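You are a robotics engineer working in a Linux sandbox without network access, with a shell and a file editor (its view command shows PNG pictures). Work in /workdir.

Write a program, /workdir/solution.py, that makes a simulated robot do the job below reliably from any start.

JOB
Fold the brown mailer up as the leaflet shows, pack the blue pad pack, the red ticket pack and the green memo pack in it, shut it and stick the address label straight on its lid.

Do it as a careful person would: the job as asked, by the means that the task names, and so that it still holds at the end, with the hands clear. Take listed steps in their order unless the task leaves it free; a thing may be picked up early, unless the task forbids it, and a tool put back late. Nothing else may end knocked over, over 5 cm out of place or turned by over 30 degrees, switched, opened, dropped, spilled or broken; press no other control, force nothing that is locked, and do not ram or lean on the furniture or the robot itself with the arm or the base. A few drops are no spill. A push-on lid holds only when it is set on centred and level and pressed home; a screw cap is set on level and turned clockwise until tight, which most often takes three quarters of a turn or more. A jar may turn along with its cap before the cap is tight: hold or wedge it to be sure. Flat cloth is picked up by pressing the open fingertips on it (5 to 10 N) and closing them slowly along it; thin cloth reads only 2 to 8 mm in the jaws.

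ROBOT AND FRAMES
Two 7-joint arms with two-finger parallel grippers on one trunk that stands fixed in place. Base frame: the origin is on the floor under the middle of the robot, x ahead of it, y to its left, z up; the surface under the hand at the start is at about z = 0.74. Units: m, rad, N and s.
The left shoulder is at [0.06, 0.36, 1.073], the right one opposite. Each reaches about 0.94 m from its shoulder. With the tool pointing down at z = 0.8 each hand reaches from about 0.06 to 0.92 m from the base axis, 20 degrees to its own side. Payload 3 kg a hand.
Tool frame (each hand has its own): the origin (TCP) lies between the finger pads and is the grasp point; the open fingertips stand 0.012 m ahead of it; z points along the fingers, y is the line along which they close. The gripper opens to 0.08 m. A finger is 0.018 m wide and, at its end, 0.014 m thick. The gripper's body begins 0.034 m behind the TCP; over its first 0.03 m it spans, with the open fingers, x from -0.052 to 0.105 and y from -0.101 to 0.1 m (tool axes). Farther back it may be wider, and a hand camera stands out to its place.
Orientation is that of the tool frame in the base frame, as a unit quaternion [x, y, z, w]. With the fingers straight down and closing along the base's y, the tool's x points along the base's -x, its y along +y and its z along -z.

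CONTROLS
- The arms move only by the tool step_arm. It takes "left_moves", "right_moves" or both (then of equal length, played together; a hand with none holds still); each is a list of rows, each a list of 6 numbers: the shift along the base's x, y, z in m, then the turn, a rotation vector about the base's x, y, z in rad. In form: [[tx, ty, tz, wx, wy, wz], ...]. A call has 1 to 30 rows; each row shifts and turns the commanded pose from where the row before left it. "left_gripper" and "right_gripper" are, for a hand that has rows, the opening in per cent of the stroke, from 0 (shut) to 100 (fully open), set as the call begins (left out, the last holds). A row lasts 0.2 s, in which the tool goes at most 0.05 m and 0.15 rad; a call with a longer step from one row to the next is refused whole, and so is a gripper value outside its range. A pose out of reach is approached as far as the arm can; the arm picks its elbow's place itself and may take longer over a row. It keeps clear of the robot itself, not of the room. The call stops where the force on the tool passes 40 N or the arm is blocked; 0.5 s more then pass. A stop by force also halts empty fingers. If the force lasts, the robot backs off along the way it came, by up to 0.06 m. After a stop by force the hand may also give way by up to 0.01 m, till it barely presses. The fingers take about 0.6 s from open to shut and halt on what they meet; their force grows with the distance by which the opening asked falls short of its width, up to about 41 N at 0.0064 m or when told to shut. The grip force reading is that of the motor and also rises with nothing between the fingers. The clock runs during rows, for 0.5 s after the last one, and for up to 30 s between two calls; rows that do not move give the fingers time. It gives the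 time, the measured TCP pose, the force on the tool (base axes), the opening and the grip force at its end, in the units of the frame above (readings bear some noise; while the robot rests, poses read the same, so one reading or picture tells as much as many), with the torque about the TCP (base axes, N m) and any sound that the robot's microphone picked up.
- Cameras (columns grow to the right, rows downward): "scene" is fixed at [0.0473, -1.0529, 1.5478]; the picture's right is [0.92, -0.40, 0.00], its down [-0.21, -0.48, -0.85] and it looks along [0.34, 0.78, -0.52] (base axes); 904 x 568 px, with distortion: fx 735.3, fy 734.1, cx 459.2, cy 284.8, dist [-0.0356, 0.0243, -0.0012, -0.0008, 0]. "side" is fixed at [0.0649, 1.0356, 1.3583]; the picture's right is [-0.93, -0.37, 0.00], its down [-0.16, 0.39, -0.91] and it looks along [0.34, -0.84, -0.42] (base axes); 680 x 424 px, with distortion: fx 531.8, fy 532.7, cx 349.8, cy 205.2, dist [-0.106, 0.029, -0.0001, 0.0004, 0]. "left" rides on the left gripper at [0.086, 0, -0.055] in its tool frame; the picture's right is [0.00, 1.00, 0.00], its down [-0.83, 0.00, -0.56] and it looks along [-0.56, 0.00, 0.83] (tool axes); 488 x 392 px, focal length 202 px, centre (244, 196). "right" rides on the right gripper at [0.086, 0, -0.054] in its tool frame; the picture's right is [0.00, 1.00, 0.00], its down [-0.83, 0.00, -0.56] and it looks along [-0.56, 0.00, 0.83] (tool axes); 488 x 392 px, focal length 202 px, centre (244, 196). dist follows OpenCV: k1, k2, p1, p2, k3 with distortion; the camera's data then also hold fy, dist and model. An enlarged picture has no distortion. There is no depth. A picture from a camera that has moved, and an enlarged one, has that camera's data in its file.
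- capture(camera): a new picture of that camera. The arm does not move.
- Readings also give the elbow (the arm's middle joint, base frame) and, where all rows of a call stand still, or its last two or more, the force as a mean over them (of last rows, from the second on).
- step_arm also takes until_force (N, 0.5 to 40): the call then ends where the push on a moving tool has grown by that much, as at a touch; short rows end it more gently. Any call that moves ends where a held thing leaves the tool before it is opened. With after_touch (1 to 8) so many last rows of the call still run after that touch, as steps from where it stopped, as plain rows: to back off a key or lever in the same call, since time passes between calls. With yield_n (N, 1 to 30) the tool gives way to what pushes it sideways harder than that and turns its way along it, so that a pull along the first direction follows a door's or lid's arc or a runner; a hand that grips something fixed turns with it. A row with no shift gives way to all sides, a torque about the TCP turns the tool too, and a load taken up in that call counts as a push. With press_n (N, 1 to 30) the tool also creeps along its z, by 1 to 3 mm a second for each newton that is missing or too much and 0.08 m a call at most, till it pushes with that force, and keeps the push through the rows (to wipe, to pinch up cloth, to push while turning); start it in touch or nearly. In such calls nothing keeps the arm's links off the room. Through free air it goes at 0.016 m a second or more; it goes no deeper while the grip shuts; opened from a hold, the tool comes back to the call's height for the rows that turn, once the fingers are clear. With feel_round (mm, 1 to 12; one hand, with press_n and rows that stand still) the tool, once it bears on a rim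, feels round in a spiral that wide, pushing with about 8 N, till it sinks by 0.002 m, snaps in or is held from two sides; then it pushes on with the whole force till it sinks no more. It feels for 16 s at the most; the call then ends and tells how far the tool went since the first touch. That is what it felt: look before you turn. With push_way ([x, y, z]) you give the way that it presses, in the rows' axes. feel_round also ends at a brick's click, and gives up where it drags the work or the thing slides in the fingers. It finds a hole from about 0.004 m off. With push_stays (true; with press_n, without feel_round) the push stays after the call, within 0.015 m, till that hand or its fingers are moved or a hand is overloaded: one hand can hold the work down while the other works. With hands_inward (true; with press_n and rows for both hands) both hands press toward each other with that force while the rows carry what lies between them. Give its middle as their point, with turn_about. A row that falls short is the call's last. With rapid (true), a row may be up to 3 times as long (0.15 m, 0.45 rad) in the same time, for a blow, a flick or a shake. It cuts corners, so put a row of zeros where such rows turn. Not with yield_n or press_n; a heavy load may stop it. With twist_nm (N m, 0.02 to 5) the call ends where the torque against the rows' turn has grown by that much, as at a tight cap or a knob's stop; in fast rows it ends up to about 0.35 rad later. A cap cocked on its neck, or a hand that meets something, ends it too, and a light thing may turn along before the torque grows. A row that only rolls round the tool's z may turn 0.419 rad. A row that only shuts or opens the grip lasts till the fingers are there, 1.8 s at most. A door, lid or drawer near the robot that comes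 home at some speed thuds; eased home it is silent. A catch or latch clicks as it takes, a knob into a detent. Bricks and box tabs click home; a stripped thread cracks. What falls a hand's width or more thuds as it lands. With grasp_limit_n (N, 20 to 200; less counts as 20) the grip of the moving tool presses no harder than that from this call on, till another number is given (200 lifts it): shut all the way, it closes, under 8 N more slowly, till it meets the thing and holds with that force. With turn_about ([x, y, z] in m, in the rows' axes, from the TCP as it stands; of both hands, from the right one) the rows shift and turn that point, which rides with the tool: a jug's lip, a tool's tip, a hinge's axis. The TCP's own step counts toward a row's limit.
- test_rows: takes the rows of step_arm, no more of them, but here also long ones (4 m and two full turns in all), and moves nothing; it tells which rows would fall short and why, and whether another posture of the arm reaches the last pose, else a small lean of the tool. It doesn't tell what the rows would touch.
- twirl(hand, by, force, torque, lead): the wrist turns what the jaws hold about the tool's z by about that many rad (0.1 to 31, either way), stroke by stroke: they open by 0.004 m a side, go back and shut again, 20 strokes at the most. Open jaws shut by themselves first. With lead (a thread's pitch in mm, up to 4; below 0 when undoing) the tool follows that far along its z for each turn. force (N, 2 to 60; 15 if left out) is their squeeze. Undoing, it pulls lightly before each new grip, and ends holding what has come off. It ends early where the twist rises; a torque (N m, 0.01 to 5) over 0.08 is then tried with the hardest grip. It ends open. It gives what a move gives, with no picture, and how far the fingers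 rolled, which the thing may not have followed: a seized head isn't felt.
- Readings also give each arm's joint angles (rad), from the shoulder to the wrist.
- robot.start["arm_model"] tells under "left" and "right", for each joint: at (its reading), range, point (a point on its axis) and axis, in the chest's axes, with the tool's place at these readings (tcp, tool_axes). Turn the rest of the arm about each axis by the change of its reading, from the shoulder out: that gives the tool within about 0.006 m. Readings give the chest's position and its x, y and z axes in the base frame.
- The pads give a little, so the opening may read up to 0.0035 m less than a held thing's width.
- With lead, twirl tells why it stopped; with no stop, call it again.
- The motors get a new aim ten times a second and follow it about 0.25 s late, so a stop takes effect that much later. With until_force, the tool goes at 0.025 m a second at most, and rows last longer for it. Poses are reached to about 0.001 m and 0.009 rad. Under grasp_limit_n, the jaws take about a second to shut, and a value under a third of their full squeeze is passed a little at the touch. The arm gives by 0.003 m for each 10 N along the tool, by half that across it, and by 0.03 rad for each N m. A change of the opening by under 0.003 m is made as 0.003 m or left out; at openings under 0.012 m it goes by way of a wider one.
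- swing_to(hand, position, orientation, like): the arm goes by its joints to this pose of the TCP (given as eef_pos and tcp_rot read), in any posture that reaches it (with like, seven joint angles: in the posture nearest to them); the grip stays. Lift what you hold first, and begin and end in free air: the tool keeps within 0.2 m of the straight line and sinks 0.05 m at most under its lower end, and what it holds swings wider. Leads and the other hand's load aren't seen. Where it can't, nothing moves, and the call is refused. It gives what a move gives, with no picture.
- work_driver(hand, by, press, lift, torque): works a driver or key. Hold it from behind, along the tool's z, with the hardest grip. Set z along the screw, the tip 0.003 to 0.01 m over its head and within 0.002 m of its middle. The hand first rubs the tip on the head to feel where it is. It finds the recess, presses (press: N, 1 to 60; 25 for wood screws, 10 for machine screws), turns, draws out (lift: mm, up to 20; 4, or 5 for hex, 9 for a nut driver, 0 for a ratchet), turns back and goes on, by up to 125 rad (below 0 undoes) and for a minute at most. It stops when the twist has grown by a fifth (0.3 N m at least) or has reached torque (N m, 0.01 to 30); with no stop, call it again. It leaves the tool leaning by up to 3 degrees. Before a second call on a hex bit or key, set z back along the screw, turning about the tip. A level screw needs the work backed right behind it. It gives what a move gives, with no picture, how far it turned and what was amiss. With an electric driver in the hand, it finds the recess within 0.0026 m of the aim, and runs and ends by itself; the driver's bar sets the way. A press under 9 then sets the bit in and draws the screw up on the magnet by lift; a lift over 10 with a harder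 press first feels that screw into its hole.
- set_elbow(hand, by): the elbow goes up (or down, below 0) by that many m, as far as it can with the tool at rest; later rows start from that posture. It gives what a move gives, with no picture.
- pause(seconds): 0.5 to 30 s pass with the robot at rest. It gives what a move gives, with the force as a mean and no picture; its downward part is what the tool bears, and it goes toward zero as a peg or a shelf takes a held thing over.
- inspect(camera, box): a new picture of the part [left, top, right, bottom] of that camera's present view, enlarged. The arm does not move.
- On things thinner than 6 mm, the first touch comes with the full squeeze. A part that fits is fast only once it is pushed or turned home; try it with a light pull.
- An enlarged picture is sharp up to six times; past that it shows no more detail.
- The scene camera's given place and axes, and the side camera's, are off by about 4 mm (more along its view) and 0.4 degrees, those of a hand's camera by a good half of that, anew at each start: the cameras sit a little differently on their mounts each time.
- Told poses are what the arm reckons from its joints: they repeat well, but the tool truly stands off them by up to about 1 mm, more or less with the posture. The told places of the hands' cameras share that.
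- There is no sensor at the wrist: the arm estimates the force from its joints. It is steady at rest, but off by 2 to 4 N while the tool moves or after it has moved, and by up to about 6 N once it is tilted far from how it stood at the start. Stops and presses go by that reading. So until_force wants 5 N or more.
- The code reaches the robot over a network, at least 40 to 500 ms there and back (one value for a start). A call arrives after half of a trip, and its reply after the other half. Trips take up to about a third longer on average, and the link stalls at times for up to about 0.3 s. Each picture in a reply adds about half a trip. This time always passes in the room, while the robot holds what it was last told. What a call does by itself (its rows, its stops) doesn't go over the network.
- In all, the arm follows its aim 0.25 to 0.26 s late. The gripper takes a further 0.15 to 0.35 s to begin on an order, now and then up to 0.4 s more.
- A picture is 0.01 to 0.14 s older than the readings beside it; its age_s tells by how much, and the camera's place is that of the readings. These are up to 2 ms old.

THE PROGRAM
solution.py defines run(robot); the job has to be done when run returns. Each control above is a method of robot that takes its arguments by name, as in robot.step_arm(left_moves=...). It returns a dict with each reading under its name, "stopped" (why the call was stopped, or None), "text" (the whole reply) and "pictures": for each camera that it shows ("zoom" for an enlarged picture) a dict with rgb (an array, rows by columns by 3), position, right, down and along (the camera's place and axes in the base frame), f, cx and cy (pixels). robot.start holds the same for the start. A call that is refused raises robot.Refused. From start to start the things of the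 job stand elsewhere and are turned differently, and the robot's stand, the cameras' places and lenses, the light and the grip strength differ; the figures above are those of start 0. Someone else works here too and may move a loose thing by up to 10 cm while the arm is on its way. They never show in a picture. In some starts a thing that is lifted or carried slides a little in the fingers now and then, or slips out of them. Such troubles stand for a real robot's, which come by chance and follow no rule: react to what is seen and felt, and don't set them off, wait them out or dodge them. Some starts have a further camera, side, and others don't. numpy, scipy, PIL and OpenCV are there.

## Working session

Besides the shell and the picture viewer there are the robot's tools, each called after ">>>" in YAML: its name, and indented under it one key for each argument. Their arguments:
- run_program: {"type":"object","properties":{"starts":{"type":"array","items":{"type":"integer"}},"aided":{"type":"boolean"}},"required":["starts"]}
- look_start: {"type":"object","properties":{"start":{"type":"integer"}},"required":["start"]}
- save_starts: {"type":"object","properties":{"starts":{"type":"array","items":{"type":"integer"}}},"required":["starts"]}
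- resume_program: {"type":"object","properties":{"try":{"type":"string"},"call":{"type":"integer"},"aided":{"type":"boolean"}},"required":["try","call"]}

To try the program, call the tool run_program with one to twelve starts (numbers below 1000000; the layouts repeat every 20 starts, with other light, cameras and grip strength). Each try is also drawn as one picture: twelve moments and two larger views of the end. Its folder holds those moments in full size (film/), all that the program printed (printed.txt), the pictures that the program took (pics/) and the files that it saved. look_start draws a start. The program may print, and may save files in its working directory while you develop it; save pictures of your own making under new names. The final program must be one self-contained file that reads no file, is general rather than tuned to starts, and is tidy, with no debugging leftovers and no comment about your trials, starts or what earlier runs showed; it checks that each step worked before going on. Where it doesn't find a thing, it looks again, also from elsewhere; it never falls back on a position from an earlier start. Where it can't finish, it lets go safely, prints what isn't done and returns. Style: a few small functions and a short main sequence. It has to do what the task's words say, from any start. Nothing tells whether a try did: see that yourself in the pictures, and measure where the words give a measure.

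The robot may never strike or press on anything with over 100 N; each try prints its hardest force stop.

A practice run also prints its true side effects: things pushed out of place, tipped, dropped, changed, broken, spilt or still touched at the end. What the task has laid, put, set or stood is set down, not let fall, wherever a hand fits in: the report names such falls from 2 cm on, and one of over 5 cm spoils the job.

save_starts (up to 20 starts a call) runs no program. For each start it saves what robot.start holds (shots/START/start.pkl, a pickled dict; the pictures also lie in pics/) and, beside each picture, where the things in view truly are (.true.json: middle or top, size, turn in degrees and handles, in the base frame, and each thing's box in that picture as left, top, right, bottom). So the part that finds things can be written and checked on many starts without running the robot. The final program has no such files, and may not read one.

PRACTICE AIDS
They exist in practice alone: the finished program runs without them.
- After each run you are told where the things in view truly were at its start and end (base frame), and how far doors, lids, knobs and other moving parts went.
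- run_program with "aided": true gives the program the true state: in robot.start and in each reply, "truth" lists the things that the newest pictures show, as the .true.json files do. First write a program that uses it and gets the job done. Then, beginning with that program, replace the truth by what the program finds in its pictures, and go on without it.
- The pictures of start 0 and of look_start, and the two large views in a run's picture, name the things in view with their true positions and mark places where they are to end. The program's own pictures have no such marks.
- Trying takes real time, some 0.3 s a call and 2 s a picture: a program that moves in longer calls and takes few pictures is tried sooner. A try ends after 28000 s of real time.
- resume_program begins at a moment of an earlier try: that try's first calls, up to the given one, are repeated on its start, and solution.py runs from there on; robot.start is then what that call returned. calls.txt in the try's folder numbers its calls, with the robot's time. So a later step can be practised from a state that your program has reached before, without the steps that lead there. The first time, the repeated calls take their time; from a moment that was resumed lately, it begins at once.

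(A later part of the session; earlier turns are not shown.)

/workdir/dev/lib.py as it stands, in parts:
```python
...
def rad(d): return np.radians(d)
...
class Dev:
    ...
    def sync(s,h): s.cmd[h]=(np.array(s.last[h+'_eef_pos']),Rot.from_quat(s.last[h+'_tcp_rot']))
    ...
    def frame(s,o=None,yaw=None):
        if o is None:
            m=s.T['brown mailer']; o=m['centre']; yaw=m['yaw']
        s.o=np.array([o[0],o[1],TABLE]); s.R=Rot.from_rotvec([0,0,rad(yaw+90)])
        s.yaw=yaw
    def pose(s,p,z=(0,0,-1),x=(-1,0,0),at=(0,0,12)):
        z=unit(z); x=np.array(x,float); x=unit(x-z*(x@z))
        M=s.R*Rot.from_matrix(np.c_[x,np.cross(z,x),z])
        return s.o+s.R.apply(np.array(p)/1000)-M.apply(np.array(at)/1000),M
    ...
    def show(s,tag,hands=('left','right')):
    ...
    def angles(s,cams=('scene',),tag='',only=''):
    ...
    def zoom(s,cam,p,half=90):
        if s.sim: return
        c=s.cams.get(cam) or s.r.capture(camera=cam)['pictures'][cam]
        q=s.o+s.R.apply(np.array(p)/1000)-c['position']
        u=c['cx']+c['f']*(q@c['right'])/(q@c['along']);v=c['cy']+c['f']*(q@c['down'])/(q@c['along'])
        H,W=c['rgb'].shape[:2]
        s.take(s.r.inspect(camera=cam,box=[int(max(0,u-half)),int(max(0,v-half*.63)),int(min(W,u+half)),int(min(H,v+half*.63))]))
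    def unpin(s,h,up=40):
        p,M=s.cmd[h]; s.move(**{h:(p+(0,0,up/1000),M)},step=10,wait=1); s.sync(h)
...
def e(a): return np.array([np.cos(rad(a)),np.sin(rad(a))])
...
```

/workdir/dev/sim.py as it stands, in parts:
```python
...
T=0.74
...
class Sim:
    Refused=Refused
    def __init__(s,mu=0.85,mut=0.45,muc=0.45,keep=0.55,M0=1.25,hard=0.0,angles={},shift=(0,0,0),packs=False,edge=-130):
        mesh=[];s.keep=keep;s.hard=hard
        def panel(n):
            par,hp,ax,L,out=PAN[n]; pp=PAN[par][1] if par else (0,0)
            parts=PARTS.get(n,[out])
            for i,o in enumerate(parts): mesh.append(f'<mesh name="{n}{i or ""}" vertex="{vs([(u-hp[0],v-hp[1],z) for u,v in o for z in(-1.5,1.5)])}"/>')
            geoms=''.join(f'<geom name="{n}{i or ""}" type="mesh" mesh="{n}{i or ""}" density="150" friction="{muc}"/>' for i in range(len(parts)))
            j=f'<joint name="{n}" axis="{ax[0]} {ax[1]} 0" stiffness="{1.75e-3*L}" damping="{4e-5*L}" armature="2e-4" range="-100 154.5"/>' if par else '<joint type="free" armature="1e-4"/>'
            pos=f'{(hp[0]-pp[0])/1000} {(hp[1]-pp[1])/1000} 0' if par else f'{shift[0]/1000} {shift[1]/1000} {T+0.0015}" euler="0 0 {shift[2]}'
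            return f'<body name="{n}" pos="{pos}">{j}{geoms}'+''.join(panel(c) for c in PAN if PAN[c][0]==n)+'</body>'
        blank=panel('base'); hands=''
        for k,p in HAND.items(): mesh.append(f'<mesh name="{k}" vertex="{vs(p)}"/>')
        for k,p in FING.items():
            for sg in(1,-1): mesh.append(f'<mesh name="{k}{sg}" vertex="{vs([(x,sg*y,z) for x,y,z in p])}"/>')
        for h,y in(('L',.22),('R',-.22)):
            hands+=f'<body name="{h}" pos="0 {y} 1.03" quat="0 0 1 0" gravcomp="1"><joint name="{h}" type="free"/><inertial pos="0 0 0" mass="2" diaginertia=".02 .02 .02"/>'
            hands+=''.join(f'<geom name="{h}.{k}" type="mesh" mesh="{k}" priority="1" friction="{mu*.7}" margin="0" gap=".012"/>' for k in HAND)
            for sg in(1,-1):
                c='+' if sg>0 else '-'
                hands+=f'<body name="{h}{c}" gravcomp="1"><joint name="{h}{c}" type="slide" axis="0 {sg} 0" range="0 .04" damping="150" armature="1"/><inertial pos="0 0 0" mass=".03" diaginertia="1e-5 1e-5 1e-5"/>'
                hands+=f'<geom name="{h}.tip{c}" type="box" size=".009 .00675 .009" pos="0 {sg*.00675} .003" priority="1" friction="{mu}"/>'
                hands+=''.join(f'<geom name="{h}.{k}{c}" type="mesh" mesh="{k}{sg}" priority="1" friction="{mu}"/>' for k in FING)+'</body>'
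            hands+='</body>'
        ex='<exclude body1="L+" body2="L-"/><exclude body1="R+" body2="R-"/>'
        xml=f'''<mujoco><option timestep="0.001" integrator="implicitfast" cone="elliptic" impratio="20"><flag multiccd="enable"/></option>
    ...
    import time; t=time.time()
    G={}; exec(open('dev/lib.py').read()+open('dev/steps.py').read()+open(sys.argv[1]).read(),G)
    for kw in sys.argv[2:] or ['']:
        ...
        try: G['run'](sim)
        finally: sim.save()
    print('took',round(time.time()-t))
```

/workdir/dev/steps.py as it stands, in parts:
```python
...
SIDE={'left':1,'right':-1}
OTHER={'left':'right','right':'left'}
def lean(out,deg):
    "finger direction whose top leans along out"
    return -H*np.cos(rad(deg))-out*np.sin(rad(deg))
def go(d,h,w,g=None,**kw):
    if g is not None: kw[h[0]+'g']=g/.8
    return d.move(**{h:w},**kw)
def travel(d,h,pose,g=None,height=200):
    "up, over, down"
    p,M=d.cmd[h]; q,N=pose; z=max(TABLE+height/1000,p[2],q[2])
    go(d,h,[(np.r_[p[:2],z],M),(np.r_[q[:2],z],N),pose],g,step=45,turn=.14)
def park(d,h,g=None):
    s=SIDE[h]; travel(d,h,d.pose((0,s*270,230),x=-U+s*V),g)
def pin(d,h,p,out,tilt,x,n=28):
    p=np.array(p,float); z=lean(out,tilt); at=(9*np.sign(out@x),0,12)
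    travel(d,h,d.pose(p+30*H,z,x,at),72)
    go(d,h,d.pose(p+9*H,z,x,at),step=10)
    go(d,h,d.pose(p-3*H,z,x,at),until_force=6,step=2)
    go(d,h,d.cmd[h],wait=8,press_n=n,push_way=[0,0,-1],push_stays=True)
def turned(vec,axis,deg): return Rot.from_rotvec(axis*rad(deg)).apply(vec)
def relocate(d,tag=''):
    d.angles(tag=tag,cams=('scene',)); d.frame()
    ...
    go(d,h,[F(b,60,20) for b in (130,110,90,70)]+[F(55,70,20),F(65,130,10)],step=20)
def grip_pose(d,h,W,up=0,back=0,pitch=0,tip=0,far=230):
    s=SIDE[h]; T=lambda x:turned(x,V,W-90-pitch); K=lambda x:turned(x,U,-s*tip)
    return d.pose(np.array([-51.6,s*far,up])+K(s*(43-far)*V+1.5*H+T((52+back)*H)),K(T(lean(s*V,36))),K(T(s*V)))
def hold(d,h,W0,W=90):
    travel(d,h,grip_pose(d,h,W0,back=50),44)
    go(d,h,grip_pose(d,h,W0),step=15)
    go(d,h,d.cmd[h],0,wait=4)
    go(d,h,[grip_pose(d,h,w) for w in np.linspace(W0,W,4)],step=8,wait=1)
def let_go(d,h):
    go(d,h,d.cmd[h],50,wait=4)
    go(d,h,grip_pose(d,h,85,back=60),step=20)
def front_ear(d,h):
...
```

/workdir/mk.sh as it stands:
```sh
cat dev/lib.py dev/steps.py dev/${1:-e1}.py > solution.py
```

>>> resume_program:
  try: "026_start18"
  call: 72
  aided: true

```text
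start 18: the program ran to its end; ended at 164 s after 23 calls; force stops 0; side effects: mailer front is still touched; picture: runs/027_start18/film.png
truly, at the start (base frame, m): brown mailer middle [0.395, -0.028, 0.741], turned -95.0 degrees; blue pad pack middle [0.601, 0.227, 0.748], turned -161.0 degrees; brown mailer inside top [0.399, -0.029, 0.743], turned -95.0 degrees; red ticket pack middle [0.578, 0.139, 0.748], turned 178.0 degrees; green memo pack middle [0.365, 0.236, 0.748], turned -151.0 degrees; address label middle [0.562, -0.269, 0.816], turned -122.0 degrees; label feeder middle [0.606, -0.298, 0.777], turned -122.0 degrees; brown mailer right lid wing middle [0.558, -0.14, 0.741], turned to 0.0 degrees (shut 90.0, open 0.0); brown mailer right back ear middle [0.472, -0.138, 0.741], turned to 0.0 degrees (shut 90.0, open 0.0); brown mailer tuck flap middle [0.648, -0.049, 0.741], turned to -0.0 degrees (shut 90.0, open 0.0); brown mailer lid middle [0.567, -0.043, 0.741], turned to -0.0 degrees (shut 90.0, open 0.0); brown mailer left inner wall middle [0.411, 0.167, 0.741], turned to -0.0 degrees (shut 90.0, open 0.0); brown mailer back wall middle [0.482, -0.036, 0.741], turned to -0.0 degrees (shut 90.0, open 0.0); brown mailer left wall top middle [0.408, 0.129, 0.741], turned to -0.0 degrees (shut 90.0, open 0.0); brown mailer right wall top middle [0.382, -0.186, 0.741], turned to -0.0 degrees (shut 90.0, open 0.0); brown mailer right outer wall middle [0.385, -0.147, 0.741], turned to -0.0 degrees (shut 90.0, open 0.0)
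truly, at the end (base frame, m): brown mailer middle [0.373, -0.028, 0.742], turned -96.0 degrees; blue pad pack middle [0.601, 0.227, 0.748], turned -161.0 degrees; brown mailer inside top [0.377, -0.029, 0.743], turned -96.0 degrees; red ticket pack middle [0.578, 0.139, 0.748], turned 178.0 degrees; green memo pack middle [0.361, 0.242, 0.748], turned -157.0 degrees; address label middle [0.562, -0.269, 0.816], turned -122.0 degrees; brown mailer front wall middle [0.322, -0.023, 0.777], turned to 90.1 degrees (shut 90.0, open 0.0); brown mailer left front ear middle [0.333, 0.079, 0.776], turned to -0.8 degrees (shut 90.0, open 0.0); brown mailer right wall top middle [0.364, -0.108, 0.813], turned to 81.7 degrees (shut 90.0, open 0.0); brown mailer right inner wall middle [0.365, -0.104, 0.779], turned to 97.7 degrees (shut 90.0, open 0.0); brown mailer right outer wall middle [0.364, -0.111, 0.777], turned to 89.7 degrees (shut 90.0, open 0.0); brown mailer left outer wall middle [0.386, 0.09, 0.742], turned to 0.5 degrees (shut 90.0, open 0.0); brown mailer right front ear middle [0.336, -0.105, 0.776], turned to 89.5 degrees (shut 90.0, open 0.0); brown mailer left wall top middle [0.39, 0.129, 0.742], turned to 0.2 degrees (shut 90.0, open 0.0); brown mailer left back ear middle [0.469, 0.065, 0.742], turned to 0.8 degrees (shut 90.0, open 0.0); brown mailer back wall middle [0.46, -0.038, 0.742], turned to 0.1 degrees (shut 90.0, open 0.0)
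truly, parts that move: brown mailer right lid wing turns from 90 (shut) to 0 (open) degrees: 0 at the start, 0 to 0 on the way, 0 at the end; brown mailer right back ear turns from 90 (shut) to 0 (open) degrees: 0 at the start, 0 to 0.4 on the way, 0.4 at the end; brown mailer tuck flap turns from 90 (shut) to 0 (open) degrees: -0 at the start, -0 to -0 on the way, -0 at the end; brown mailer lid turns from 90 (shut) to 0 (open) degrees: -0 at the start, -0 to -0 on the way, -0 at the end; brown mailer left inner wall turns from 90 (shut) to 0 (open) degrees: -0 at the start, -0 to -0 on the way, 0 at the end; brown mailer back wall turns from 90 (shut) to 0 (open) degrees: -0 at the start, -0.2 to 2.4 on the way, 0.1 at the end; brown mailer left wall top turns from 90 (shut) to 0 (open) degrees: -0 at the start, -0 to 0.2 on the way, 0.2 at the end; brown mailer right wall top turns from 90 (shut) to 0 (open) degrees: -0 at the start, -0 to 100.1 on the way, 81.7 at the end
 start @0,0,2,0d t0 front=90 rfe=90 rinner=53 router=90 rtop=100 | 
[141.0] s: L tip[-50.3  42.7  53.8] err[0. 0. 0.] 0.0d F[-1.   0.5 -0.8] w2.9 R tip[  7.7 -70.8  35.4] err[0. 0. 0.] 0.0d F[-0.  -2.4  0.5] w27.8
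 leaned @0,-1,2,0d t0 front=90 rfe=90 rinner=58 router=90 rtop=99 | 
[147.2] x: R tip[  6.9 -75.4  27.4] err[-0.1 -0.1  0.1] 0.5d F[ 0.2 -1.1  0.8] w30.1
 w28 @0,-1,2,0d t0 front=90 rfe=89 rinner=64 router=89 rtop=98 | 
[149.7] x: R tip[  6.9 -78.3  28.6] err[-0.1 -0.1  0.6] 0.5d F[-0.5  0.2 -0.6] w24.1
 w22 @0,-1,2,0d t0 front=90 rfe=90 rinner=87 router=90 rtop=81 | 
[151.7] x: R tip[  6.6 -80.3  28.5] err[-0.3  0.8 -0.2] 0.5d F[0.4 2.2 1. ] w22.5
 w16 @0,-2,2,-1d t0 front=90 rfe=89 rinner=91 router=89 rtop=79 | 
[154.3] x: R tip[  6.1 -82.6  29. ] err[-0.9  1.6 -0.3] 0.3d F[-0.7  6.3 -0.9] w21.7
 w10 @-1,-4,2,-1d t0 front=90 rfe=89 rinner=94 router=89 rtop=77 | 
[156.6] x: R tip[  6.3 -80.6  30.1] err[-0.7 -0.6  0.1] 0.2d F[-0.3 -1.   1.4] w10.0
 upright @0,0,2,0d t0 front=90 rfe=90 rinner=110 router=90 rtop=69 | 
[158.8] down: R tip[  6.8 -80.4  28.7] err[0. 0. 0.] 0.0d F[ 0.1 -2.8  1.9] w9.5
      heard: click
 down @0,0,2,0d t0 front=90 rfe=90 rinner=99 router=90 rtop=82 | 
 open @0,0,2,0d t0 front=90 rfe=90 rinner=98 router=90 rtop=82 | 
 up @0,0,2,0d t0 front=90 rfe=90 rinner=98 router=90 rtop=82 |
```

```bash
cd /workdir
tail -3 runs/027_start18/calls.txt; cat > dev/e3.py <<'EOF'
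def run(robot):
    d=Dev(robot); d.frame()
    d.angles(tag='start'); d.show('s')
    go(d,'right',d.pose((20,-80,100)),30)
    go(d,'right',d.pose((20,-80,40)),step=10)
    go(d,'right',d.cmd['right'],0,wait=4,tag='held')
    for W in (85,80,75,70,60,50):
        go(d,'left',grip_pose(d,'left',W),step=4,wait=3,tag='x'); d.angles(tag=f'W{W}')
    go(d,'left',d.cmd['left'],40,wait=4); d.angles(tag='free')
    d.zoom('scene',(0,-70,40))
EOF
sh mk.sh e3
```

```text
93 163.3 s step_arm
94 163.5 s capture
95 163.8 s inspect
```

>>> resume_program:
  try: "027_start18"
  call: 94
  aided: true

```text
start 18: the program crashed; ended at 184 s after 16 calls; force stops 0; side effects: mailer front is still touched; mailer right side is still touched; mailer right inner is still touched; picture: runs/028_start18/film.png
truly, at the start (base frame, m): brown mailer middle [0.395, -0.028, 0.741], turned -95.0 degrees; blue pad pack middle [0.601, 0.227, 0.748], turned -161.0 degrees; brown mailer inside top [0.399, -0.029, 0.743], turned -95.0 degrees; red ticket pack middle [0.578, 0.139, 0.748], turned 178.0 degrees; green memo pack middle [0.365, 0.236, 0.748], turned -151.0 degrees; address label middle [0.562, -0.269, 0.816], turned -122.0 degrees; label feeder middle [0.606, -0.298, 0.777], turned -122.0 degrees; brown mailer right lid wing middle [0.558, -0.14, 0.741], turned to 0.0 degrees (shut 90.0, open 0.0); brown mailer right back ear middle [0.472, -0.138, 0.741], turned to 0.0 degrees (shut 90.0, open 0.0); brown mailer tuck flap middle [0.648, -0.049, 0.741], turned to -0.0 degrees (shut 90.0, open 0.0); brown mailer lid middle [0.567, -0.043, 0.741], turned to -0.0 degrees (shut 90.0, open 0.0); brown mailer left inner wall middle [0.411, 0.167,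 0.741], turned to -0.0 degrees (shut 90.0, open 0.0); brown mailer back wall middle [0.482, -0.036, 0.741], turned to -0.0 degrees (shut 90.0, open 0.0); brown mailer left wall top middle [0.408, 0.129, 0.741], turned to -0.0 degrees (shut 90.0, open 0.0); brown mailer right wall top middle [0.382, -0.186, 0.741], turned to -0.0 degrees (shut 90.0, open 0.0); brown mailer right outer wall middle [0.385, -0.147, 0.741], turned to -0.0 degrees (shut 90.0, open 0.0)
truly, at the end (base frame, m): brown mailer middle [0.366, -0.023, 0.745], turned -91.0 degrees; blue pad pack middle [0.601, 0.227, 0.748], turned -161.0 degrees; brown mailer inside top [0.37, -0.024, 0.747], turned -91.0 degrees; red ticket pack middle [0.578, 0.139, 0.748], turned 178.0 degrees; green memo pack middle [0.359, 0.246, 0.748], turned -163.0 degrees; address label middle [0.562, -0.269, 0.816], turned -122.0 degrees; brown mailer right inner wall middle [0.362, -0.1, 0.783], turned to 98.9 degrees (shut 90.0, open 0.0); brown mailer right outer wall middle [0.362, -0.107, 0.781], turned to 89.5 degrees (shut 90.0, open 0.0); brown mailer right wall top middle [0.359, -0.104, 0.817], turned to 81.4 degrees (shut 90.0, open 0.0); brown mailer front wall middle [0.307, -0.022, 0.776], turned to 80.5 degrees (shut 90.0, open 0.0); brown mailer right front ear middle [0.327, -0.103, 0.78], turned to 89.3 degrees (shut 90.0, open 0.0); brown mailer left front ear middle [0.309, 0.081, 0.774], turned to -0.8 degrees (shut 90.0, open 0.0); brown mailer right back ear middle [0.449, -0.128, 0.752], turned to 0.4 degrees (shut 90.0, open 0.0); brown mailer left outer wall middle [0.369, 0.096, 0.746], turned to 1.0 degrees (shut 90.0, open 0.0); brown mailer back wall middle [0.453, -0.025, 0.752], turned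 to 0.1 degrees (shut 90.0, open 0.0); brown mailer left wall top middle [0.37, 0.134, 0.747], turned to 0.2 degrees (shut 90.0, open 0.0)
truly, parts that move: brown mailer right lid wing turns from 90 (shut) to 0 (open) degrees: 0 at the start, 0 to 0 on the way, 0 at the end; brown mailer right back ear turns from 90 (shut) to 0 (open) degrees: 0 at the start, 0 to 0.4 on the way, 0.4 at the end; brown mailer tuck flap turns from 90 (shut) to 0 (open) degrees: -0 at the start, -0 to -0 on the way, -0 at the end; brown mailer lid turns from 90 (shut) to 0 (open) degrees: -0 at the start, -0 to -0 on the way, -0 at the end; brown mailer left inner wall turns from 90 (shut) to 0 (open) degrees: -0 at the start, -0 to -0 on the way, -0 at the end; brown mailer back wall turns from 90 (shut) to 0 (open) degrees: -0 at the start, -0.2 to 0.1 on the way, 0.1 at the end; brown mailer left wall top turns from 90 (shut) to 0 (open) degrees: -0 at the start, -0 to 0.2 on the way, 0.2 at the end; brown mailer right wall top turns from 90 (shut) to 0 (open) degrees: -0 at the start, -0 to 99.5 on the way, 81.4 at the end
 start @0,0,2,0d t0 front=90 rfe=90 rinner=98 router=90 rtop=82 | 
[164.9] s: L tip[-50.4  42.7  53.9] err[0. 0. 0.] 0.0d F[ 0.  -0.4 -1. ] w2.9 R tip[ -0.3 -80.  129.7] err[0. 0. 0.] 0.0d F[ 0.1 -1.   0.3] w40.5
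[171.2] held: R tip[ 19.9 -80.3  40. ] err[-0.  -0.2  0. ] 0.4d F[ 0.4 -1.   1.1] w9.5
[172.9] x: L tip[-56.1  42.8  53.7] err[ 0.1 -0.2  0.4] 0.4d F[ 3.6 -1.5  1.6] w3.0
 W85 @-1,-0,2,0d t0 front=86 rfe=89 rinner=98 router=90 rtop=82 | 
[174.9] x: L tip[-59.6  43.2  53.2] err[1.1 0.1 0.5] 0.6d F[ 4.6 -1.8  3. ] w3.0
 W80 @-1,1,2,1d t0 front=82 rfe=89 rinner=98 router=90 rtop=82 | 
[177.0] x: L tip[-62.8  42.8  53.2] err[ 2.3 -0.3  1.5] 0.7d F[ 7.7 -3.2  3.6] w3.9
 W75 @-2,2,3,1d t1 front=81 rfe=89 rinner=98 router=90 rtop=82 | 
[179.1] x: L tip[-65.8  42.3  53. ] err[ 3.7 -0.7  2.7] 0.5d F[10.2 -6.2  8.1] w5.6
 W70 @-3,2,4,3d t2 front=81 rfe=89 rinner=98 router=90 rtop=82 | 
[183.3] x: L tip[-72.1  41.2  53. ] err[ 5.5 -1.8  6.5] 0.7d F[ 18.9 -10.9  21. ] w9.0
 W60 @-7,4,5,5d t4 front=80 rfe=89 rinner=99 router=90 rtop=82 | 
Traceback (most recent call last):
  File "solution.py", line 213, in run
    go(d,'left',grip_pose(d,'left',W),step=4,wait=3,tag='x'); d.angles(tag=f'W{W}')
    ~~^^^^^^^^^^^^^^^^^^^^^^^^^^^^^^^^^^^^^^^^^^^^^^^^^^^^^^
  File "solution.py", line 115, in go
    return d.move(**{h:w},**kw)
           ~~~~~~^^^^^^^^^^^^^^
  File "solution.py", line 46, in move
    assert lowest(p,M)>0.004 or s.free,('body low',h,tag,lowest(p,M))
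           ^^^^^^^^^^^^^^^^^^^^^^^^^^^
AssertionError: ('body low', 'left', 'x', np.float64(0.0002307028670474054))
```

```bash
cd /workdir
python - <<'EOF'
import re
s=open('dev/steps.py').read()
s=s.replace('''def grip_pose(d,h,W,up=0,back=0,pitch=0,tip=0,far=230):
    s=SIDE[h]; T=lambda x:turned(x,V,W-90-pitch); K=lambda x:turned(x,U,-s*tip)
    return d.pose(np.array([-51.6,s*far,up])+K(s*(43-far)*V+1.5*H+T((52+back)*H)),K(T(lean(s*V,36))),K(T(s*V)))''','''def grip_pose(d,h,W,up=0,back=0,pitch=0,tip=0,far=230):
    s=SIDE[h]; T=lambda x:turned(x,V,W-90+pitch); K=lambda x:turned(x,U,-s*tip)
    return d.pose(np.array([51.6,s*far,up])+turned(-103.2*U,V,pitch)+K(s*(43-far)*V+1.5*H+T((52+back)*H)),K(T(lean(s*V,36))),K(T(s*V)))''')
s+='''def start_back(d,h):
    "h holds the front wall; the other hand pins the back wall"
    o=OTHER[h]; s=SIDE[h]
    pin(d,o,(100,-s*28,0),U,36,-U,20)
    go(d,h,[grip_pose(d,h,90-b*.62,pitch=b) for b in range(8,65,8)],step=15,wait=3,tag='' if d.sim else 'x'); d.angles(tag='base up')
    go(d,h,[grip_pose(d,h,90-b*.62,pitch=b) for b in range(56,19,-9)],step=15); d.angles(tag='base 20')
    p,M=d.cmd[o]; go(d,o,(p+d.R.apply((0,-s*.06,.2)),M),step=20); d.sync(o)
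    go(d,h,[grip_pose(d,h,90-b*.62,pitch=b) for b in (10,0)],step=15,wait=1); d.angles(tag='base down')
def back_wall(d,h):
    s=SIDE[h]; out=s*V
    def F(b,v=67.5,r=190):
        c=np.array([51.6,1.5])+r*e(b)+17*e(b-90)
        return d.pose((c[0],s*v,c[1]),lean(out,55),-out,(0,0,-3))
    travel(d,h,F(16,125),0,height=150)
    go(d,h,F(16),step=15); d.angles(tag='under')
    for bs in ((24,32,40,50,60),(70,80,90,100),(110,120,130),(136,141)):
        go(d,h,[F(b) for b in bs],step=20,wait=1); d.angles(tag=f'back {bs[-1]}')
    go(d,h,d.cmd[h],wait=25)
    go(d,h,[F(b) for b in (130,115,100,85,70)]+[F(68,190)],step=30); d.angles(tag='back off')
def back_ear(d,h):
    s=SIDE[h]
    def F(g,z=44,r=38,tilt=45,du=0,dv=0):
        c=np.array([51.6+du,s*(80+dv),z])
        along=s*V*np.cos(rad(g))-U*np.sin(rad(g)); back=U*np.cos(rad(g))+s*V*np.sin(rad(g))
        fore=9/np.cos(rad(tilt))+max(0,57-z)*np.tan(rad(tilt))*(g<90)
        reach=1.5+fore*abs(back[0])+6.75*abs(back[1])
        return d.pose(c+along*r+back*reach,lean(-U,tilt),-U,(0,-s*42.75,12))
    travel(d,h,F(0,du=10,dv=50),72)
    go(d,h,F(0,du=10),step=10); d.angles(tag='behind')
    for gs in (((0,45),(15,45),(30,42)),((45,38),(60,33),(75,28),(90,22)),((105,20),(120,20),(135,20),(145,20),(152,20))):
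        go(d,h,[F(g,tilt=t) for g,t in gs],step=8,wait=1); d.angles(tag=f'be {gs[-1][0]}')
    go(d,h,d.cmd[h],wait=25)
    go(d,h,[F(g,tilt=20) for g in (130,110,90,75)]+[F(75,100,tilt=20,du=-20)],step=20); d.angles(tag='be off')
'''
open('dev/steps.py','w').write(s)
EOF
cat > dev/e1.py <<'EOF'
SIM=dict(angles={'front wall':80},edge=-100)
def run(robot):
    d=Dev(robot); d.frame()
    park(d,'right')
    hold(d,'left',76); d.angles(tag='held')
    d.view=dict(centre=(60,0,100),views=((90,0),(0,0)),scale=0.6)
    start_back(d,'left')
    let_go(d,'left')
    pin(d,'left',(5,146,0),V,20,V)
    back_wall(d,'right')
EOF
python dev/sim.py dev/e1.py 2>&1 | tail -22
```

```text
== 
 held @-0,-0,2,0d t0 front=90 | L.tip>front:21
 base up @28,-0,48,0d t63 back=63 front=52 | L.tip>front:21 R.tip>back:12
 base 20 @3,0,19,-0d t20 back=20 front=78 | L.tip>front:21 R.tip>back:11
 base down @-0,-0,2,-0d t0 back=24 front=90 | L.tip>front:21 R.tip>back:10
 under @-7,-1,2,2d t0 back=17 front=80 | L.tip>front:16 L.tip>louter:30 L.tip>table:4 R.body>rlidwing:0 ~L.body>lfrontear:1 ~R.body>rlidwing:0
 back 60 @-8,-1,5,2d t3 back=53 front=81 lid=5 | L.tip>louter:29 L.tip>table:3 R.body>rlidwing:0 R.tip>tuckflap:1 lfrontear>louter:4 ~R.body>rlidwing:0 ~L.body>llidwing:3
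 back 100 @-12,-2,5,1d t3 back=91 front=80 lwing=-7 lid=9 | L.box>llidwing:2 L.tip>louter:30 L.tip>table:10 L.wrist>llidwing:1 R.tip>lid:3 R.tip>tuckflap:2 lbackear>louter:6 lfrontear>louter:5 ~L.body>llidwing:3 ~L.wrist>llidwing:0
 back 130 @-17,-3,2,-1d t0 back=122 front=80 lwing=-30 lid=8 | L.box>llidwing:7 L.tip>louter:32 L.tip>table:2 R.tip>lid:7 R.tip>tuckflap:3 lbackear>louter:2 lfrontear>louter:5 ~L.wrist>llidwing:1 ~L.box>llidwing:0
 back 141 @-18,-3,2,-2d t0 back=134 front=80 lwing=-32 lid=8 | L.box>llidwing:4 L.tip>louter:30 L.tip>table:2 R.tip>tuckflap:3 rbackear>router:0 ~L.box>llidwing:0
 back off @-22,-4,2,-3d t0 back=126 front=80 | L.box>llidwing:11 L.tip>louter:32 L.tip>table:13 R.tip>lid:4 R.tip>tuckflap:3 rbackear>router:2 ~L.box>llidwing:0
took 9
```

View /workdir/pics/sim.png

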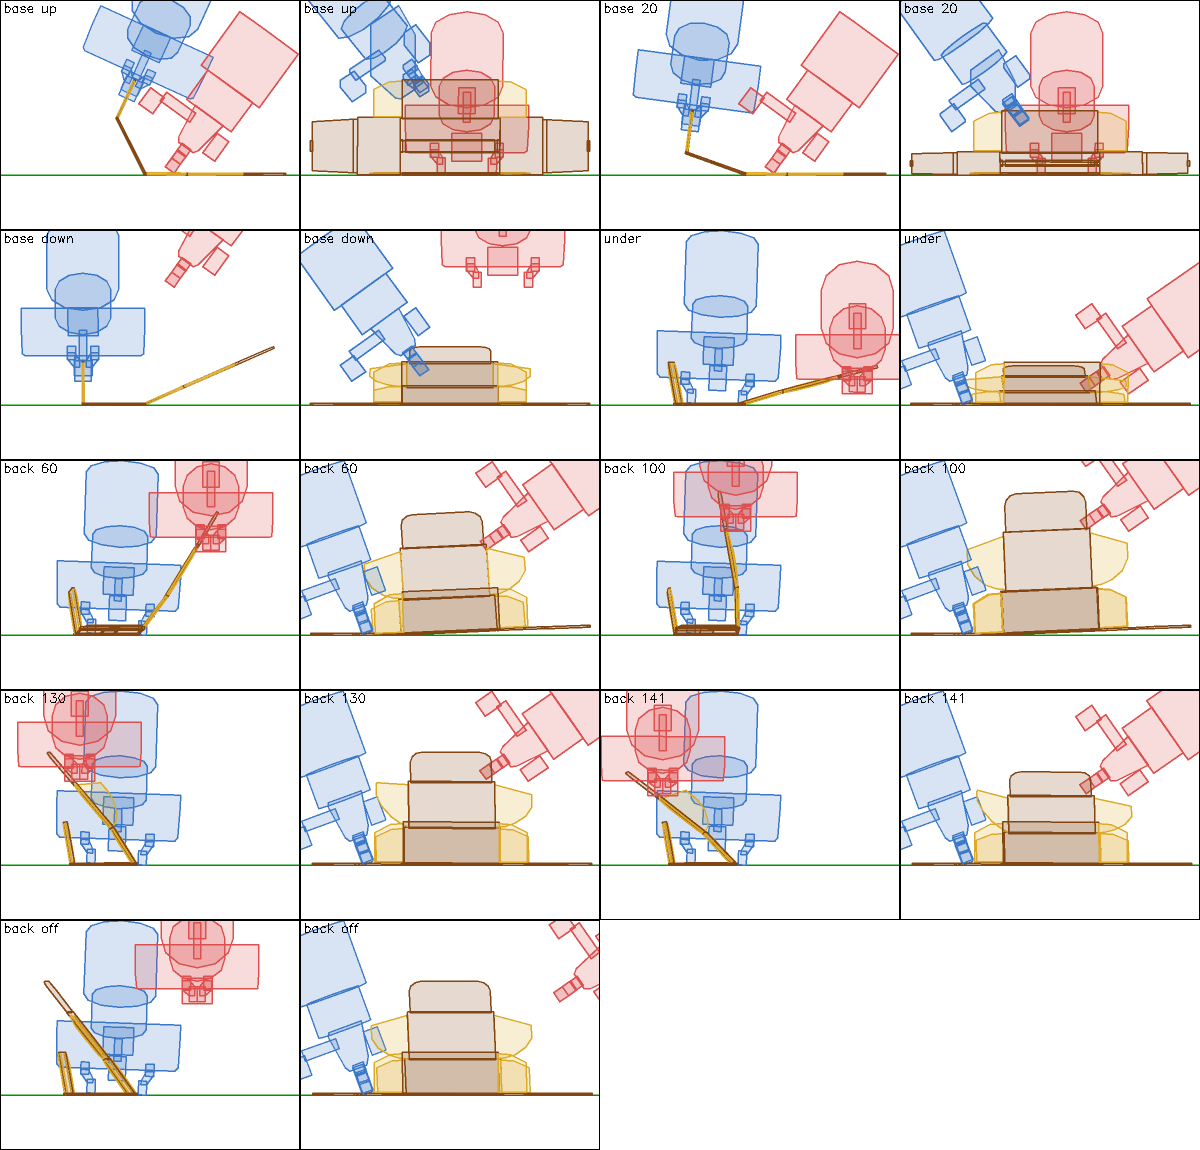

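```bash
cd /workdir && python - <<'EOF'
s=open('dev/steps.py').read()
s=s.replace('''def pin(d,h,p,out,tilt,x,n=28):''','''def pin(d,h,p,out,tilt,x,n=28,g=72):''').replace("travel(d,h,d.pose(p+30*H,z,x,at),72)","travel(d,h,d.pose(p+30*H,z,x,at),g)")
open('dev/steps.py','w').write(s)
EOF
cat > dev/e1.py <<'EOF'
SIM=dict(angles={'front wall':80},edge=-100)
def run(robot):
    d=Dev(robot); d.frame()
    park(d,'right')
    hold(d,'left',76); d.angles(tag='held')
    start_back(d,'left')
    let_go(d,'left'); d.angles(tag='let go')
    pin(d,'left',(0,180,0),V,24,V,g=50); d.angles(tag='pinned')
    back_wall(d,'right')
    park(d,'right'); d.unpin('left'); relocate(d,'back')
    hold(d,'left',78); d.angles(tag='held')
    d.view=dict(centre=(0,-40,100),views=((90,0),(0,0),(0,89)),scale=0.7)
    back_ear(d,'right')
    front_ear(d,'right')
EOF
python dev/sim.py dev/e1.py 2>&1 | tail -22
```

```text
 base 20 @3,0,19,-0d t20 back=20 front=78 | L.tip>front:21 R.tip>back:11
 base down @-0,-0,2,-0d t0 back=24 front=90 | L.tip>front:21 R.tip>back:10
 let go @-3,-1,23,2d t24 back=24 front=78 | L.tip>front:16 ~L.body>lfrontear:1
 pinned @-8,-1,2,2d t0 back=24 front=80 | L.tip>linner:15
 under @-7,-1,2,2d t0 back=17 front=80 | L.tip>linner:15 R.body>rlidwing:13 ~R.body>rlidwing:0
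 back 60 @-8,-1,5,2d t1 back=54 front=80 lid=6 | L.tip>linner:15 R.body>rlidwing:0 R.tip>tuckflap:1 ~R.body>rlidwing:0
 back 100 @-8,-1,9,2d t3 back=95 front=80 lid=6 | L.tip>linner:20 R.tip>lid:2 R.tip>tuckflap:1
 back 130 @-8,-1,2,2d t0 back=126 front=80 lid=7 | L.tip>linner:19 R.tip>lid:2 R.tip>tuckflap:2 lbackear>louter:1
 back 141 @-8,-1,2,2d t0 back=135 front=80 lid=9 | L.tip>linner:21 R.tip>tuckflap:2 base>lbackear:8 base>rbackear:8 lbackear>louter:3 rbackear>router:3
 back off @-9,-1,2,2d t0 back=64 front=80 | L.tip>linner:23 R.shank>tuckflap:1 R.tip>tuckflap:1 base>lbackear:8 base>rbackear:8 lbackear>louter:2 rbackear>router:2
 back @-8,-1,2,2d t0 back=64 front=80 | L.tip>linner:15
 held @-0,-0,2,0d t0 back=64 front=90 | L.tip>front:21
 behind @-1,7,2,4d t0 back=70 front=93 rbe=3 | L.tip>front:28 R.tip>rbackear:14
 be 30 @-0,2,2,0d t0 back=81 front=90 rbe=25 | L.tip>front:32 R.shank>rbackear:5 R.tip>rbackear:17 ~L.body>llidwing:3
 be 90 @-0,1,2,0d t0 back=82 front=90 rbe=88 | L.tip>front:22 R.tip>rbackear:5
 be 152 @1,0,2,0d t0 back=60 front=90 rbe=118 | L.tip>front:22 R.tip>rbackear:4
 be off @0,0,2,0d t0 back=64 front=90 rbe=66 | L.tip>front:22 R.tip>rbackear:3
 fe 60 @1,2,2,1d t0 back=64 front=90 rbe=66 rfe=57 | L.tip>front:32 R.shank>rfrontear:4
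 fe 120 @-0,1,2,0d t0 back=64 front=90 rbe=66 rfe=122 | L.tip>front:23 R.shank>rfrontear:6
 fe 152 @-0,1,2,-0d t0 back=64 front=90 rbe=66 rfe=150 | L.tip>front:21 R.shank>rfrontear:4
 fe off @-0,0,2,0d t0 back=64 front=90 rbe=66 rfe=76 | L.tip>front:23 R.shank>rfrontear:5
took 14
```

```bash
cd /workdir && sed -i 's/keep=0.55,/keep=0.64,/' dev/sim.py && python - <<'EOF'
s=open('dev/steps.py').read()
a=s.index('def back_wall'); b=s.index('def back_ear')
s=s[:a]+'''def back_wall(d,h):
    s=SIDE[h]; out=s*V; o=OTHER[h]
    def F(b,v=67.5,r=190):
        c=np.array([51.6,1.5])+r*e(b)+17*e(b-90)
        return d.pose((c[0],s*v,c[1]),lean(out,55),-out,(0,0,-3))
    travel(d,h,F(20,125),0,height=150)
    go(d,h,[F(20),F(32),F(38)],step=15); d.angles(tag='under')
    let_go(d,o); d.angles(tag='let go')
    pin(d,o,(0,-s*180,0),-out,24,-out,g=50); d.angles(tag='pinned')
    for bs in ((44,52,60),(70,80,90,100),(110,120,130),(136,142)):
        go(d,h,[F(b) for b in bs],step=20,wait=1); d.angles(tag=f'back {bs[-1]}')
    go(d,h,d.cmd[h],wait=50)
    go(d,h,[F(b) for b in (130,115,100,85,70)]+[F(68,190)],step=30); d.angles(tag='back off')
'''+s[b:]
open('dev/steps.py','w').write(s)
EOF
cat > dev/e1.py <<'EOF'
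SIM=dict(angles={'front wall':80},edge=-100)
def run(robot):
    d=Dev(robot); d.frame()
    park(d,'right')
    hold(d,'left',76); d.angles(tag='held')
    start_back(d,'left')
    back_wall(d,'right')
    park(d,'right'); d.unpin('left'); relocate(d,'back')
    hold(d,'left',78); d.angles(tag='held')
    d.view=dict(centre=(0,-40,100),views=((90,0),(0,0),(0,89)),scale=0.7)
    back_ear(d,'right')
    d.view=None
    front_ear(d,'right')
EOF
sed -i "s/finally: sim.save()/finally: sim.save(cols=G.get('COLS',4))/" dev/sim.py; echo "COLS=3" >> dev/e1.py
python dev/sim.py dev/e1.py 2>&1 | tail -22
```

```text
 base 20 @3,0,19,-0d t20 back=20 front=78 | L.tip>front:21 R.tip>back:11
 base down @0,0,2,0d t0 back=29 front=90 | L.tip>front:21 R.tip>back:10
 under @0,0,2,0d t0 back=38 front=90 | L.tip>front:24 R.body>rlidwing:8 R.shank>tuckflap:1 ~R.body>rlidwing:0
 let go @-3,1,3,0d t2 back=34 front=80 | L.tip>front:16 R.shank>tuckflap:1
 pinned @-2,1,2,0d t0 back=37 front=80 | L.tip>linner:15 R.shank>tuckflap:0 R.tip>tuckflap:0
 back 60 @-2,1,6,0d t1 back=55 front=80 lid=6 | L.tip>linner:16 R.tip>tuckflap:1
 back 100 @-3,1,7,0d t2 back=96 front=80 lid=6 | L.tip>linner:15 R.tip>lid:2 R.tip>tuckflap:1
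 back 130 @-3,1,10,0d t4 back=128 front=80 lid=7 | L.tip>linner:15 R.tip>lid:2 R.tip>tuckflap:2 lbackear>louter:2
 back 142 @-4,2,10,-0d t4 back=136 front=80 lbe=-3 lid=13 | L.tip>linner:15 R.tip>lid:2 R.tip>tuckflap:4 base>lbackear:21 base>rbackear:22 lbackear>louter:2 lfrontear>louter:2 rbackear>router:8
 back off @-6,1,2,-1d t0 back=78 front=80 | L.tip>linner:18 R.shank>tuckflap:1 R.tip>lid:1 R.tip>tuckflap:8 base>lbackear:20 base>rbackear:21 lbackear>louter:5 lfrontear>louter:5 rbackear>router:5
 back @-6,1,2,-1d t0 back=78 front=80 | L.tip>linner:18
 held @0,-0,2,0d t0 back=78 front=90 | L.tip>front:21
 behind @-0,4,2,2d t0 back=81 front=91 rbe=5 | L.tip>front:26 R.body>rlidwing:2 R.shank>rbackear:13 ~R.body>rlidwing:0 ~R.body>lid:2
 be 30 @-0,1,2,-0d t0 back=91 front=90 lid=-3 rbe=28 | L.body>lid:1 L.body>llidwing:4 L.tip>front:26 R.body>rlidwing:2 R.shank>rbackear:11 ~R.body>lid:1 ~L.body>llidwing:0 ~L.body>lid:0 ~R.body>rlidwing:0
 be 90 @-0,1,2,0d t0 back=88 front=90 rbe=88 | L.body>llidwing:2 L.tip>front:23 R.shank>rbackear:4 R.tip>rbackear:3 ~L.body>lid:0 ~L.body>llidwing:0
 be 152 @0,1,2,0d t0 back=77 front=90 rbe=138 | L.body>llidwing:0 L.tip>front:22 R.tip>rbackear:5 ~L.body>lid:1 ~L.body>llidwing:0
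 be off @0,0,2,0d t0 back=78 front=90 rbe=80 | L.tip>front:22 R.tip>rbackear:7
 fe 60 @1,2,2,1d t0 back=78 front=90 rbe=80 rfe=57 | L.tip>front:32 R.shank>rfrontear:4
 fe 120 @-0,1,2,0d t0 back=78 front=90 rbe=80 rfe=122 | L.tip>front:23 R.shank>rfrontear:6
 fe 152 @-0,1,2,-0d t0 back=78 front=90 rbe=80 rfe=151 | L.tip>front:20 R.shank>rfrontear:4
 fe off @0,0,2,0d t0 back=78 front=90 rbe=80 rfe=89 | L.tip>front:22 R.shank>rfrontear:5
took 16
```

View /workdir/pics/sim.png

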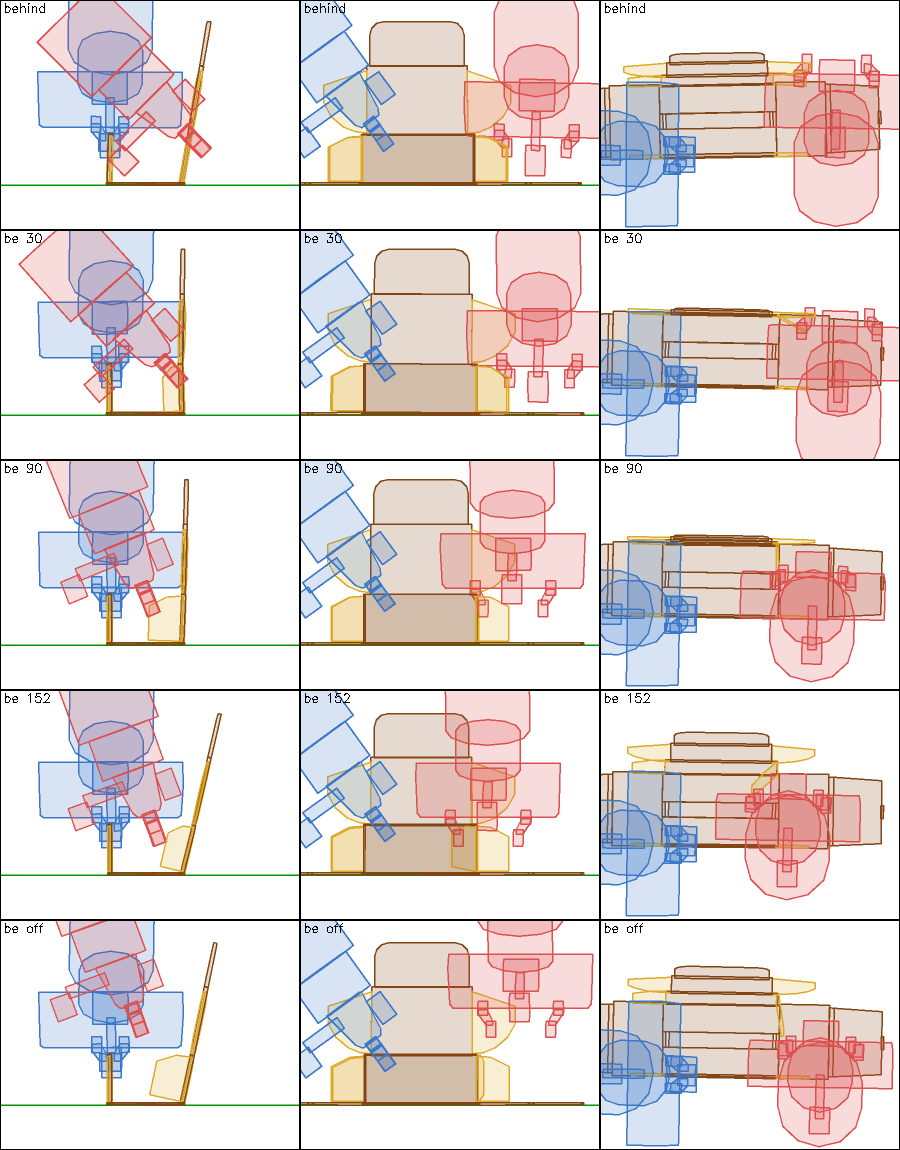

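```bash
cd /workdir && python - <<'EOF'
s=open('dev/steps.py').read()
a=s.index('def back_ear')
s=s[:a]+'''def back_ear(d,h):
    s=SIDE[h]
    def F(g,tilt,z=42,du=0,r=38,dv=0):
        c=np.array([51.6+du,s*(80+dv),z])
        along=s*V*np.cos(rad(g))-U*np.sin(rad(g)); back=U*np.cos(rad(g))+s*V*np.sin(rad(g))
        fore=9/np.cos(rad(tilt))+max(0,57-z)*np.tan(rad(tilt))*(g<90)
        reach=1.5+fore*abs(back[0])+6.75*abs(back[1])
        return d.pose(c+along*r+back*reach,lean(-U,tilt),-U,(0,-s*42.75,12))
    travel(d,h,F(0,45,54,22,dv=50),72)
    go(d,h,F(0,45,54,22),step=10); d.angles(tag='behind')
    for gs in (((0,45,44,4),(15,45,44),(30,42,43)),((45,38),(60,33),(75,28),(90,25,40,2)),((105,25,38,4),(120,25,38,7),(135,28,38,10),(145,30,38,13),(153,30,38,16))):
        go(d,h,[F(*g) for g in gs],step=8,wait=1); d.angles(tag=f'be {gs[-1][0]}')
    go(d,h,d.cmd[h],wait=25)
    go(d,h,[F(g,25,40,5) for g in (130,110,90,75)]+[F(75,20,100,-20)],step=20); d.angles(tag='be off')
'''
open('dev/steps.py','w').write(s)
EOF
cat > dev/e1.py <<'EOF'
SIM=dict(angles={'front wall':80,'back wall':80},edge=-100)
def run(robot):
    d=Dev(robot); d.frame()
    park(d,'right')
    hold(d,'left',76); d.angles(tag='held')
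    d.view=dict(centre=(0,-40,100),views=((90,0),(0,0),(0,89)),scale=0.7)
    back_ear(d,'right')
COLS=3
EOF
python dev/sim.py dev/e1.py "angles={'front wall':80,'back wall':72}" "angles={'front wall':80,'back wall':88}" "" 2>&1 | tail -32
```

```text
== angles={'front wall':80,'back wall':72}
 held @0,0,2,0d t0 back=70 front=90 | L.tip>front:20
 behind @-0,0,2,0d t0 back=70 front=90 | L.tip>front:22
 be 30 @0,0,2,-0d t1 back=92 front=90 lid=-4 rbe=21 | L.body>lid:1 L.body>llidwing:4 L.tip>front:22 R.mount>rlidwing:2 R.shank>rbackear:20 R.shank>rlidwing:1 R.tip>rbackear:32 ~R.body>lid:3 ~R.body>rlidwing:3 ~L.body>lid:0 ~L.body>llidwing:0
 be 90 @-0,1,2,0d t0 back=88 front=90 rbe=89 | L.body>lid:2 L.body>llidwing:4 L.tip>front:22 R.shank>rbackear:12 R.tip>rbackear:3 ~L.body>lid:0 ~L.body>llidwing:0
 be 153 @1,1,2,0d t0 back=62 front=90 rbe=144 | L.tip>front:22 R.shank>rbackear:3 R.tip>rbackear:6
 be off @0,0,2,0d t0 back=70 front=90 rbe=84 | L.tip>front:23 R.tip>rbackear:3
== angles={'front wall':80,'back wall':88}
 held @0,-0,2,0d t0 back=88 front=90 | L.tip>front:21
 behind @1,2,3,2d t1 back=80 front=91 | L.tip>front:23 R.body>rlidwing:1 R.mount>rlidwing:5 R.shank>rbackear:2 ~R.body>rlidwing:0 ~R.body>lid:1
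 be 30 @0,2,2,0d t0 back=92 front=89 lid=-3 rbe=26 | L.body>lid:2 L.body>llidwing:4 L.tip>front:23 R.body>lid:1 R.mount>rlidwing:5 R.shank>rbackear:16 ~R.body>lid:0 ~R.body>rlidwing:0 ~L.body>llidwing:2 ~L.body>lid:0
 be 90 @0,1,2,0d t0 back=91 front=90 rbe=88 | L.body>lid:2 L.body>llidwing:3 L.tip>front:23 R.shank>rbackear:6 R.tip>rbackear:2 ~L.body>lid:0 ~L.body>llidwing:0
 be 153 @1,1,2,0d t0 back=73 front=90 rbe=152 | L.body>llidwing:1 L.tip>front:23 R.tip>rbackear:4 ~L.body>lid:0 ~L.body>llidwing:0
 be off @0,0,2,-0d t0 back=88 front=90 rbe=90 | L.tip>front:23 R.tip>rbackear:4 ~L.body>lid:2 ~L.body>llidwing:0
== 
 held @0,0,2,0d t0 back=79 front=90 | L.tip>front:20
 behind @1,2,3,1d t1 back=77 front=91 | L.tip>front:22 R.mount>rlidwing:4 R.shank>rbackear:5 ~R.body>rlidwing:0 ~R.body>lid:3
 be 30 @0,2,2,0d t0 back=92 front=90 lid=-3 rbe=25 | L.body>lid:2 L.body>llidwing:3 L.tip>front:23 R.body>lid:0 R.mount>rlidwing:7 R.shank>rbackear:18 ~R.body>lid:0 ~R.body>rlidwing:0 ~L.body>lid:0 ~L.body>llidwing:0
 be 90 @-0,1,2,0d t0 back=90 front=90 rbe=88 | L.body>lid:1 L.body>llidwing:3 L.tip>front:22 R.shank>rbackear:7 R.tip>rbackear:2 ~L.body>lid:0 ~L.body>llidwing:0
 be 153 @1,1,2,0d t0 back=68 front=90 rbe=147 | L.tip>front:22 R.shank>rbackear:4 R.tip>rbackear:5 ~L.body>lid:1 ~L.body>llidwing:0
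 be off @0,0,2,0d t0 back=79 front=90 rbe=87 | L.tip>front:22 R.tip>rbackear:3
took 14
```

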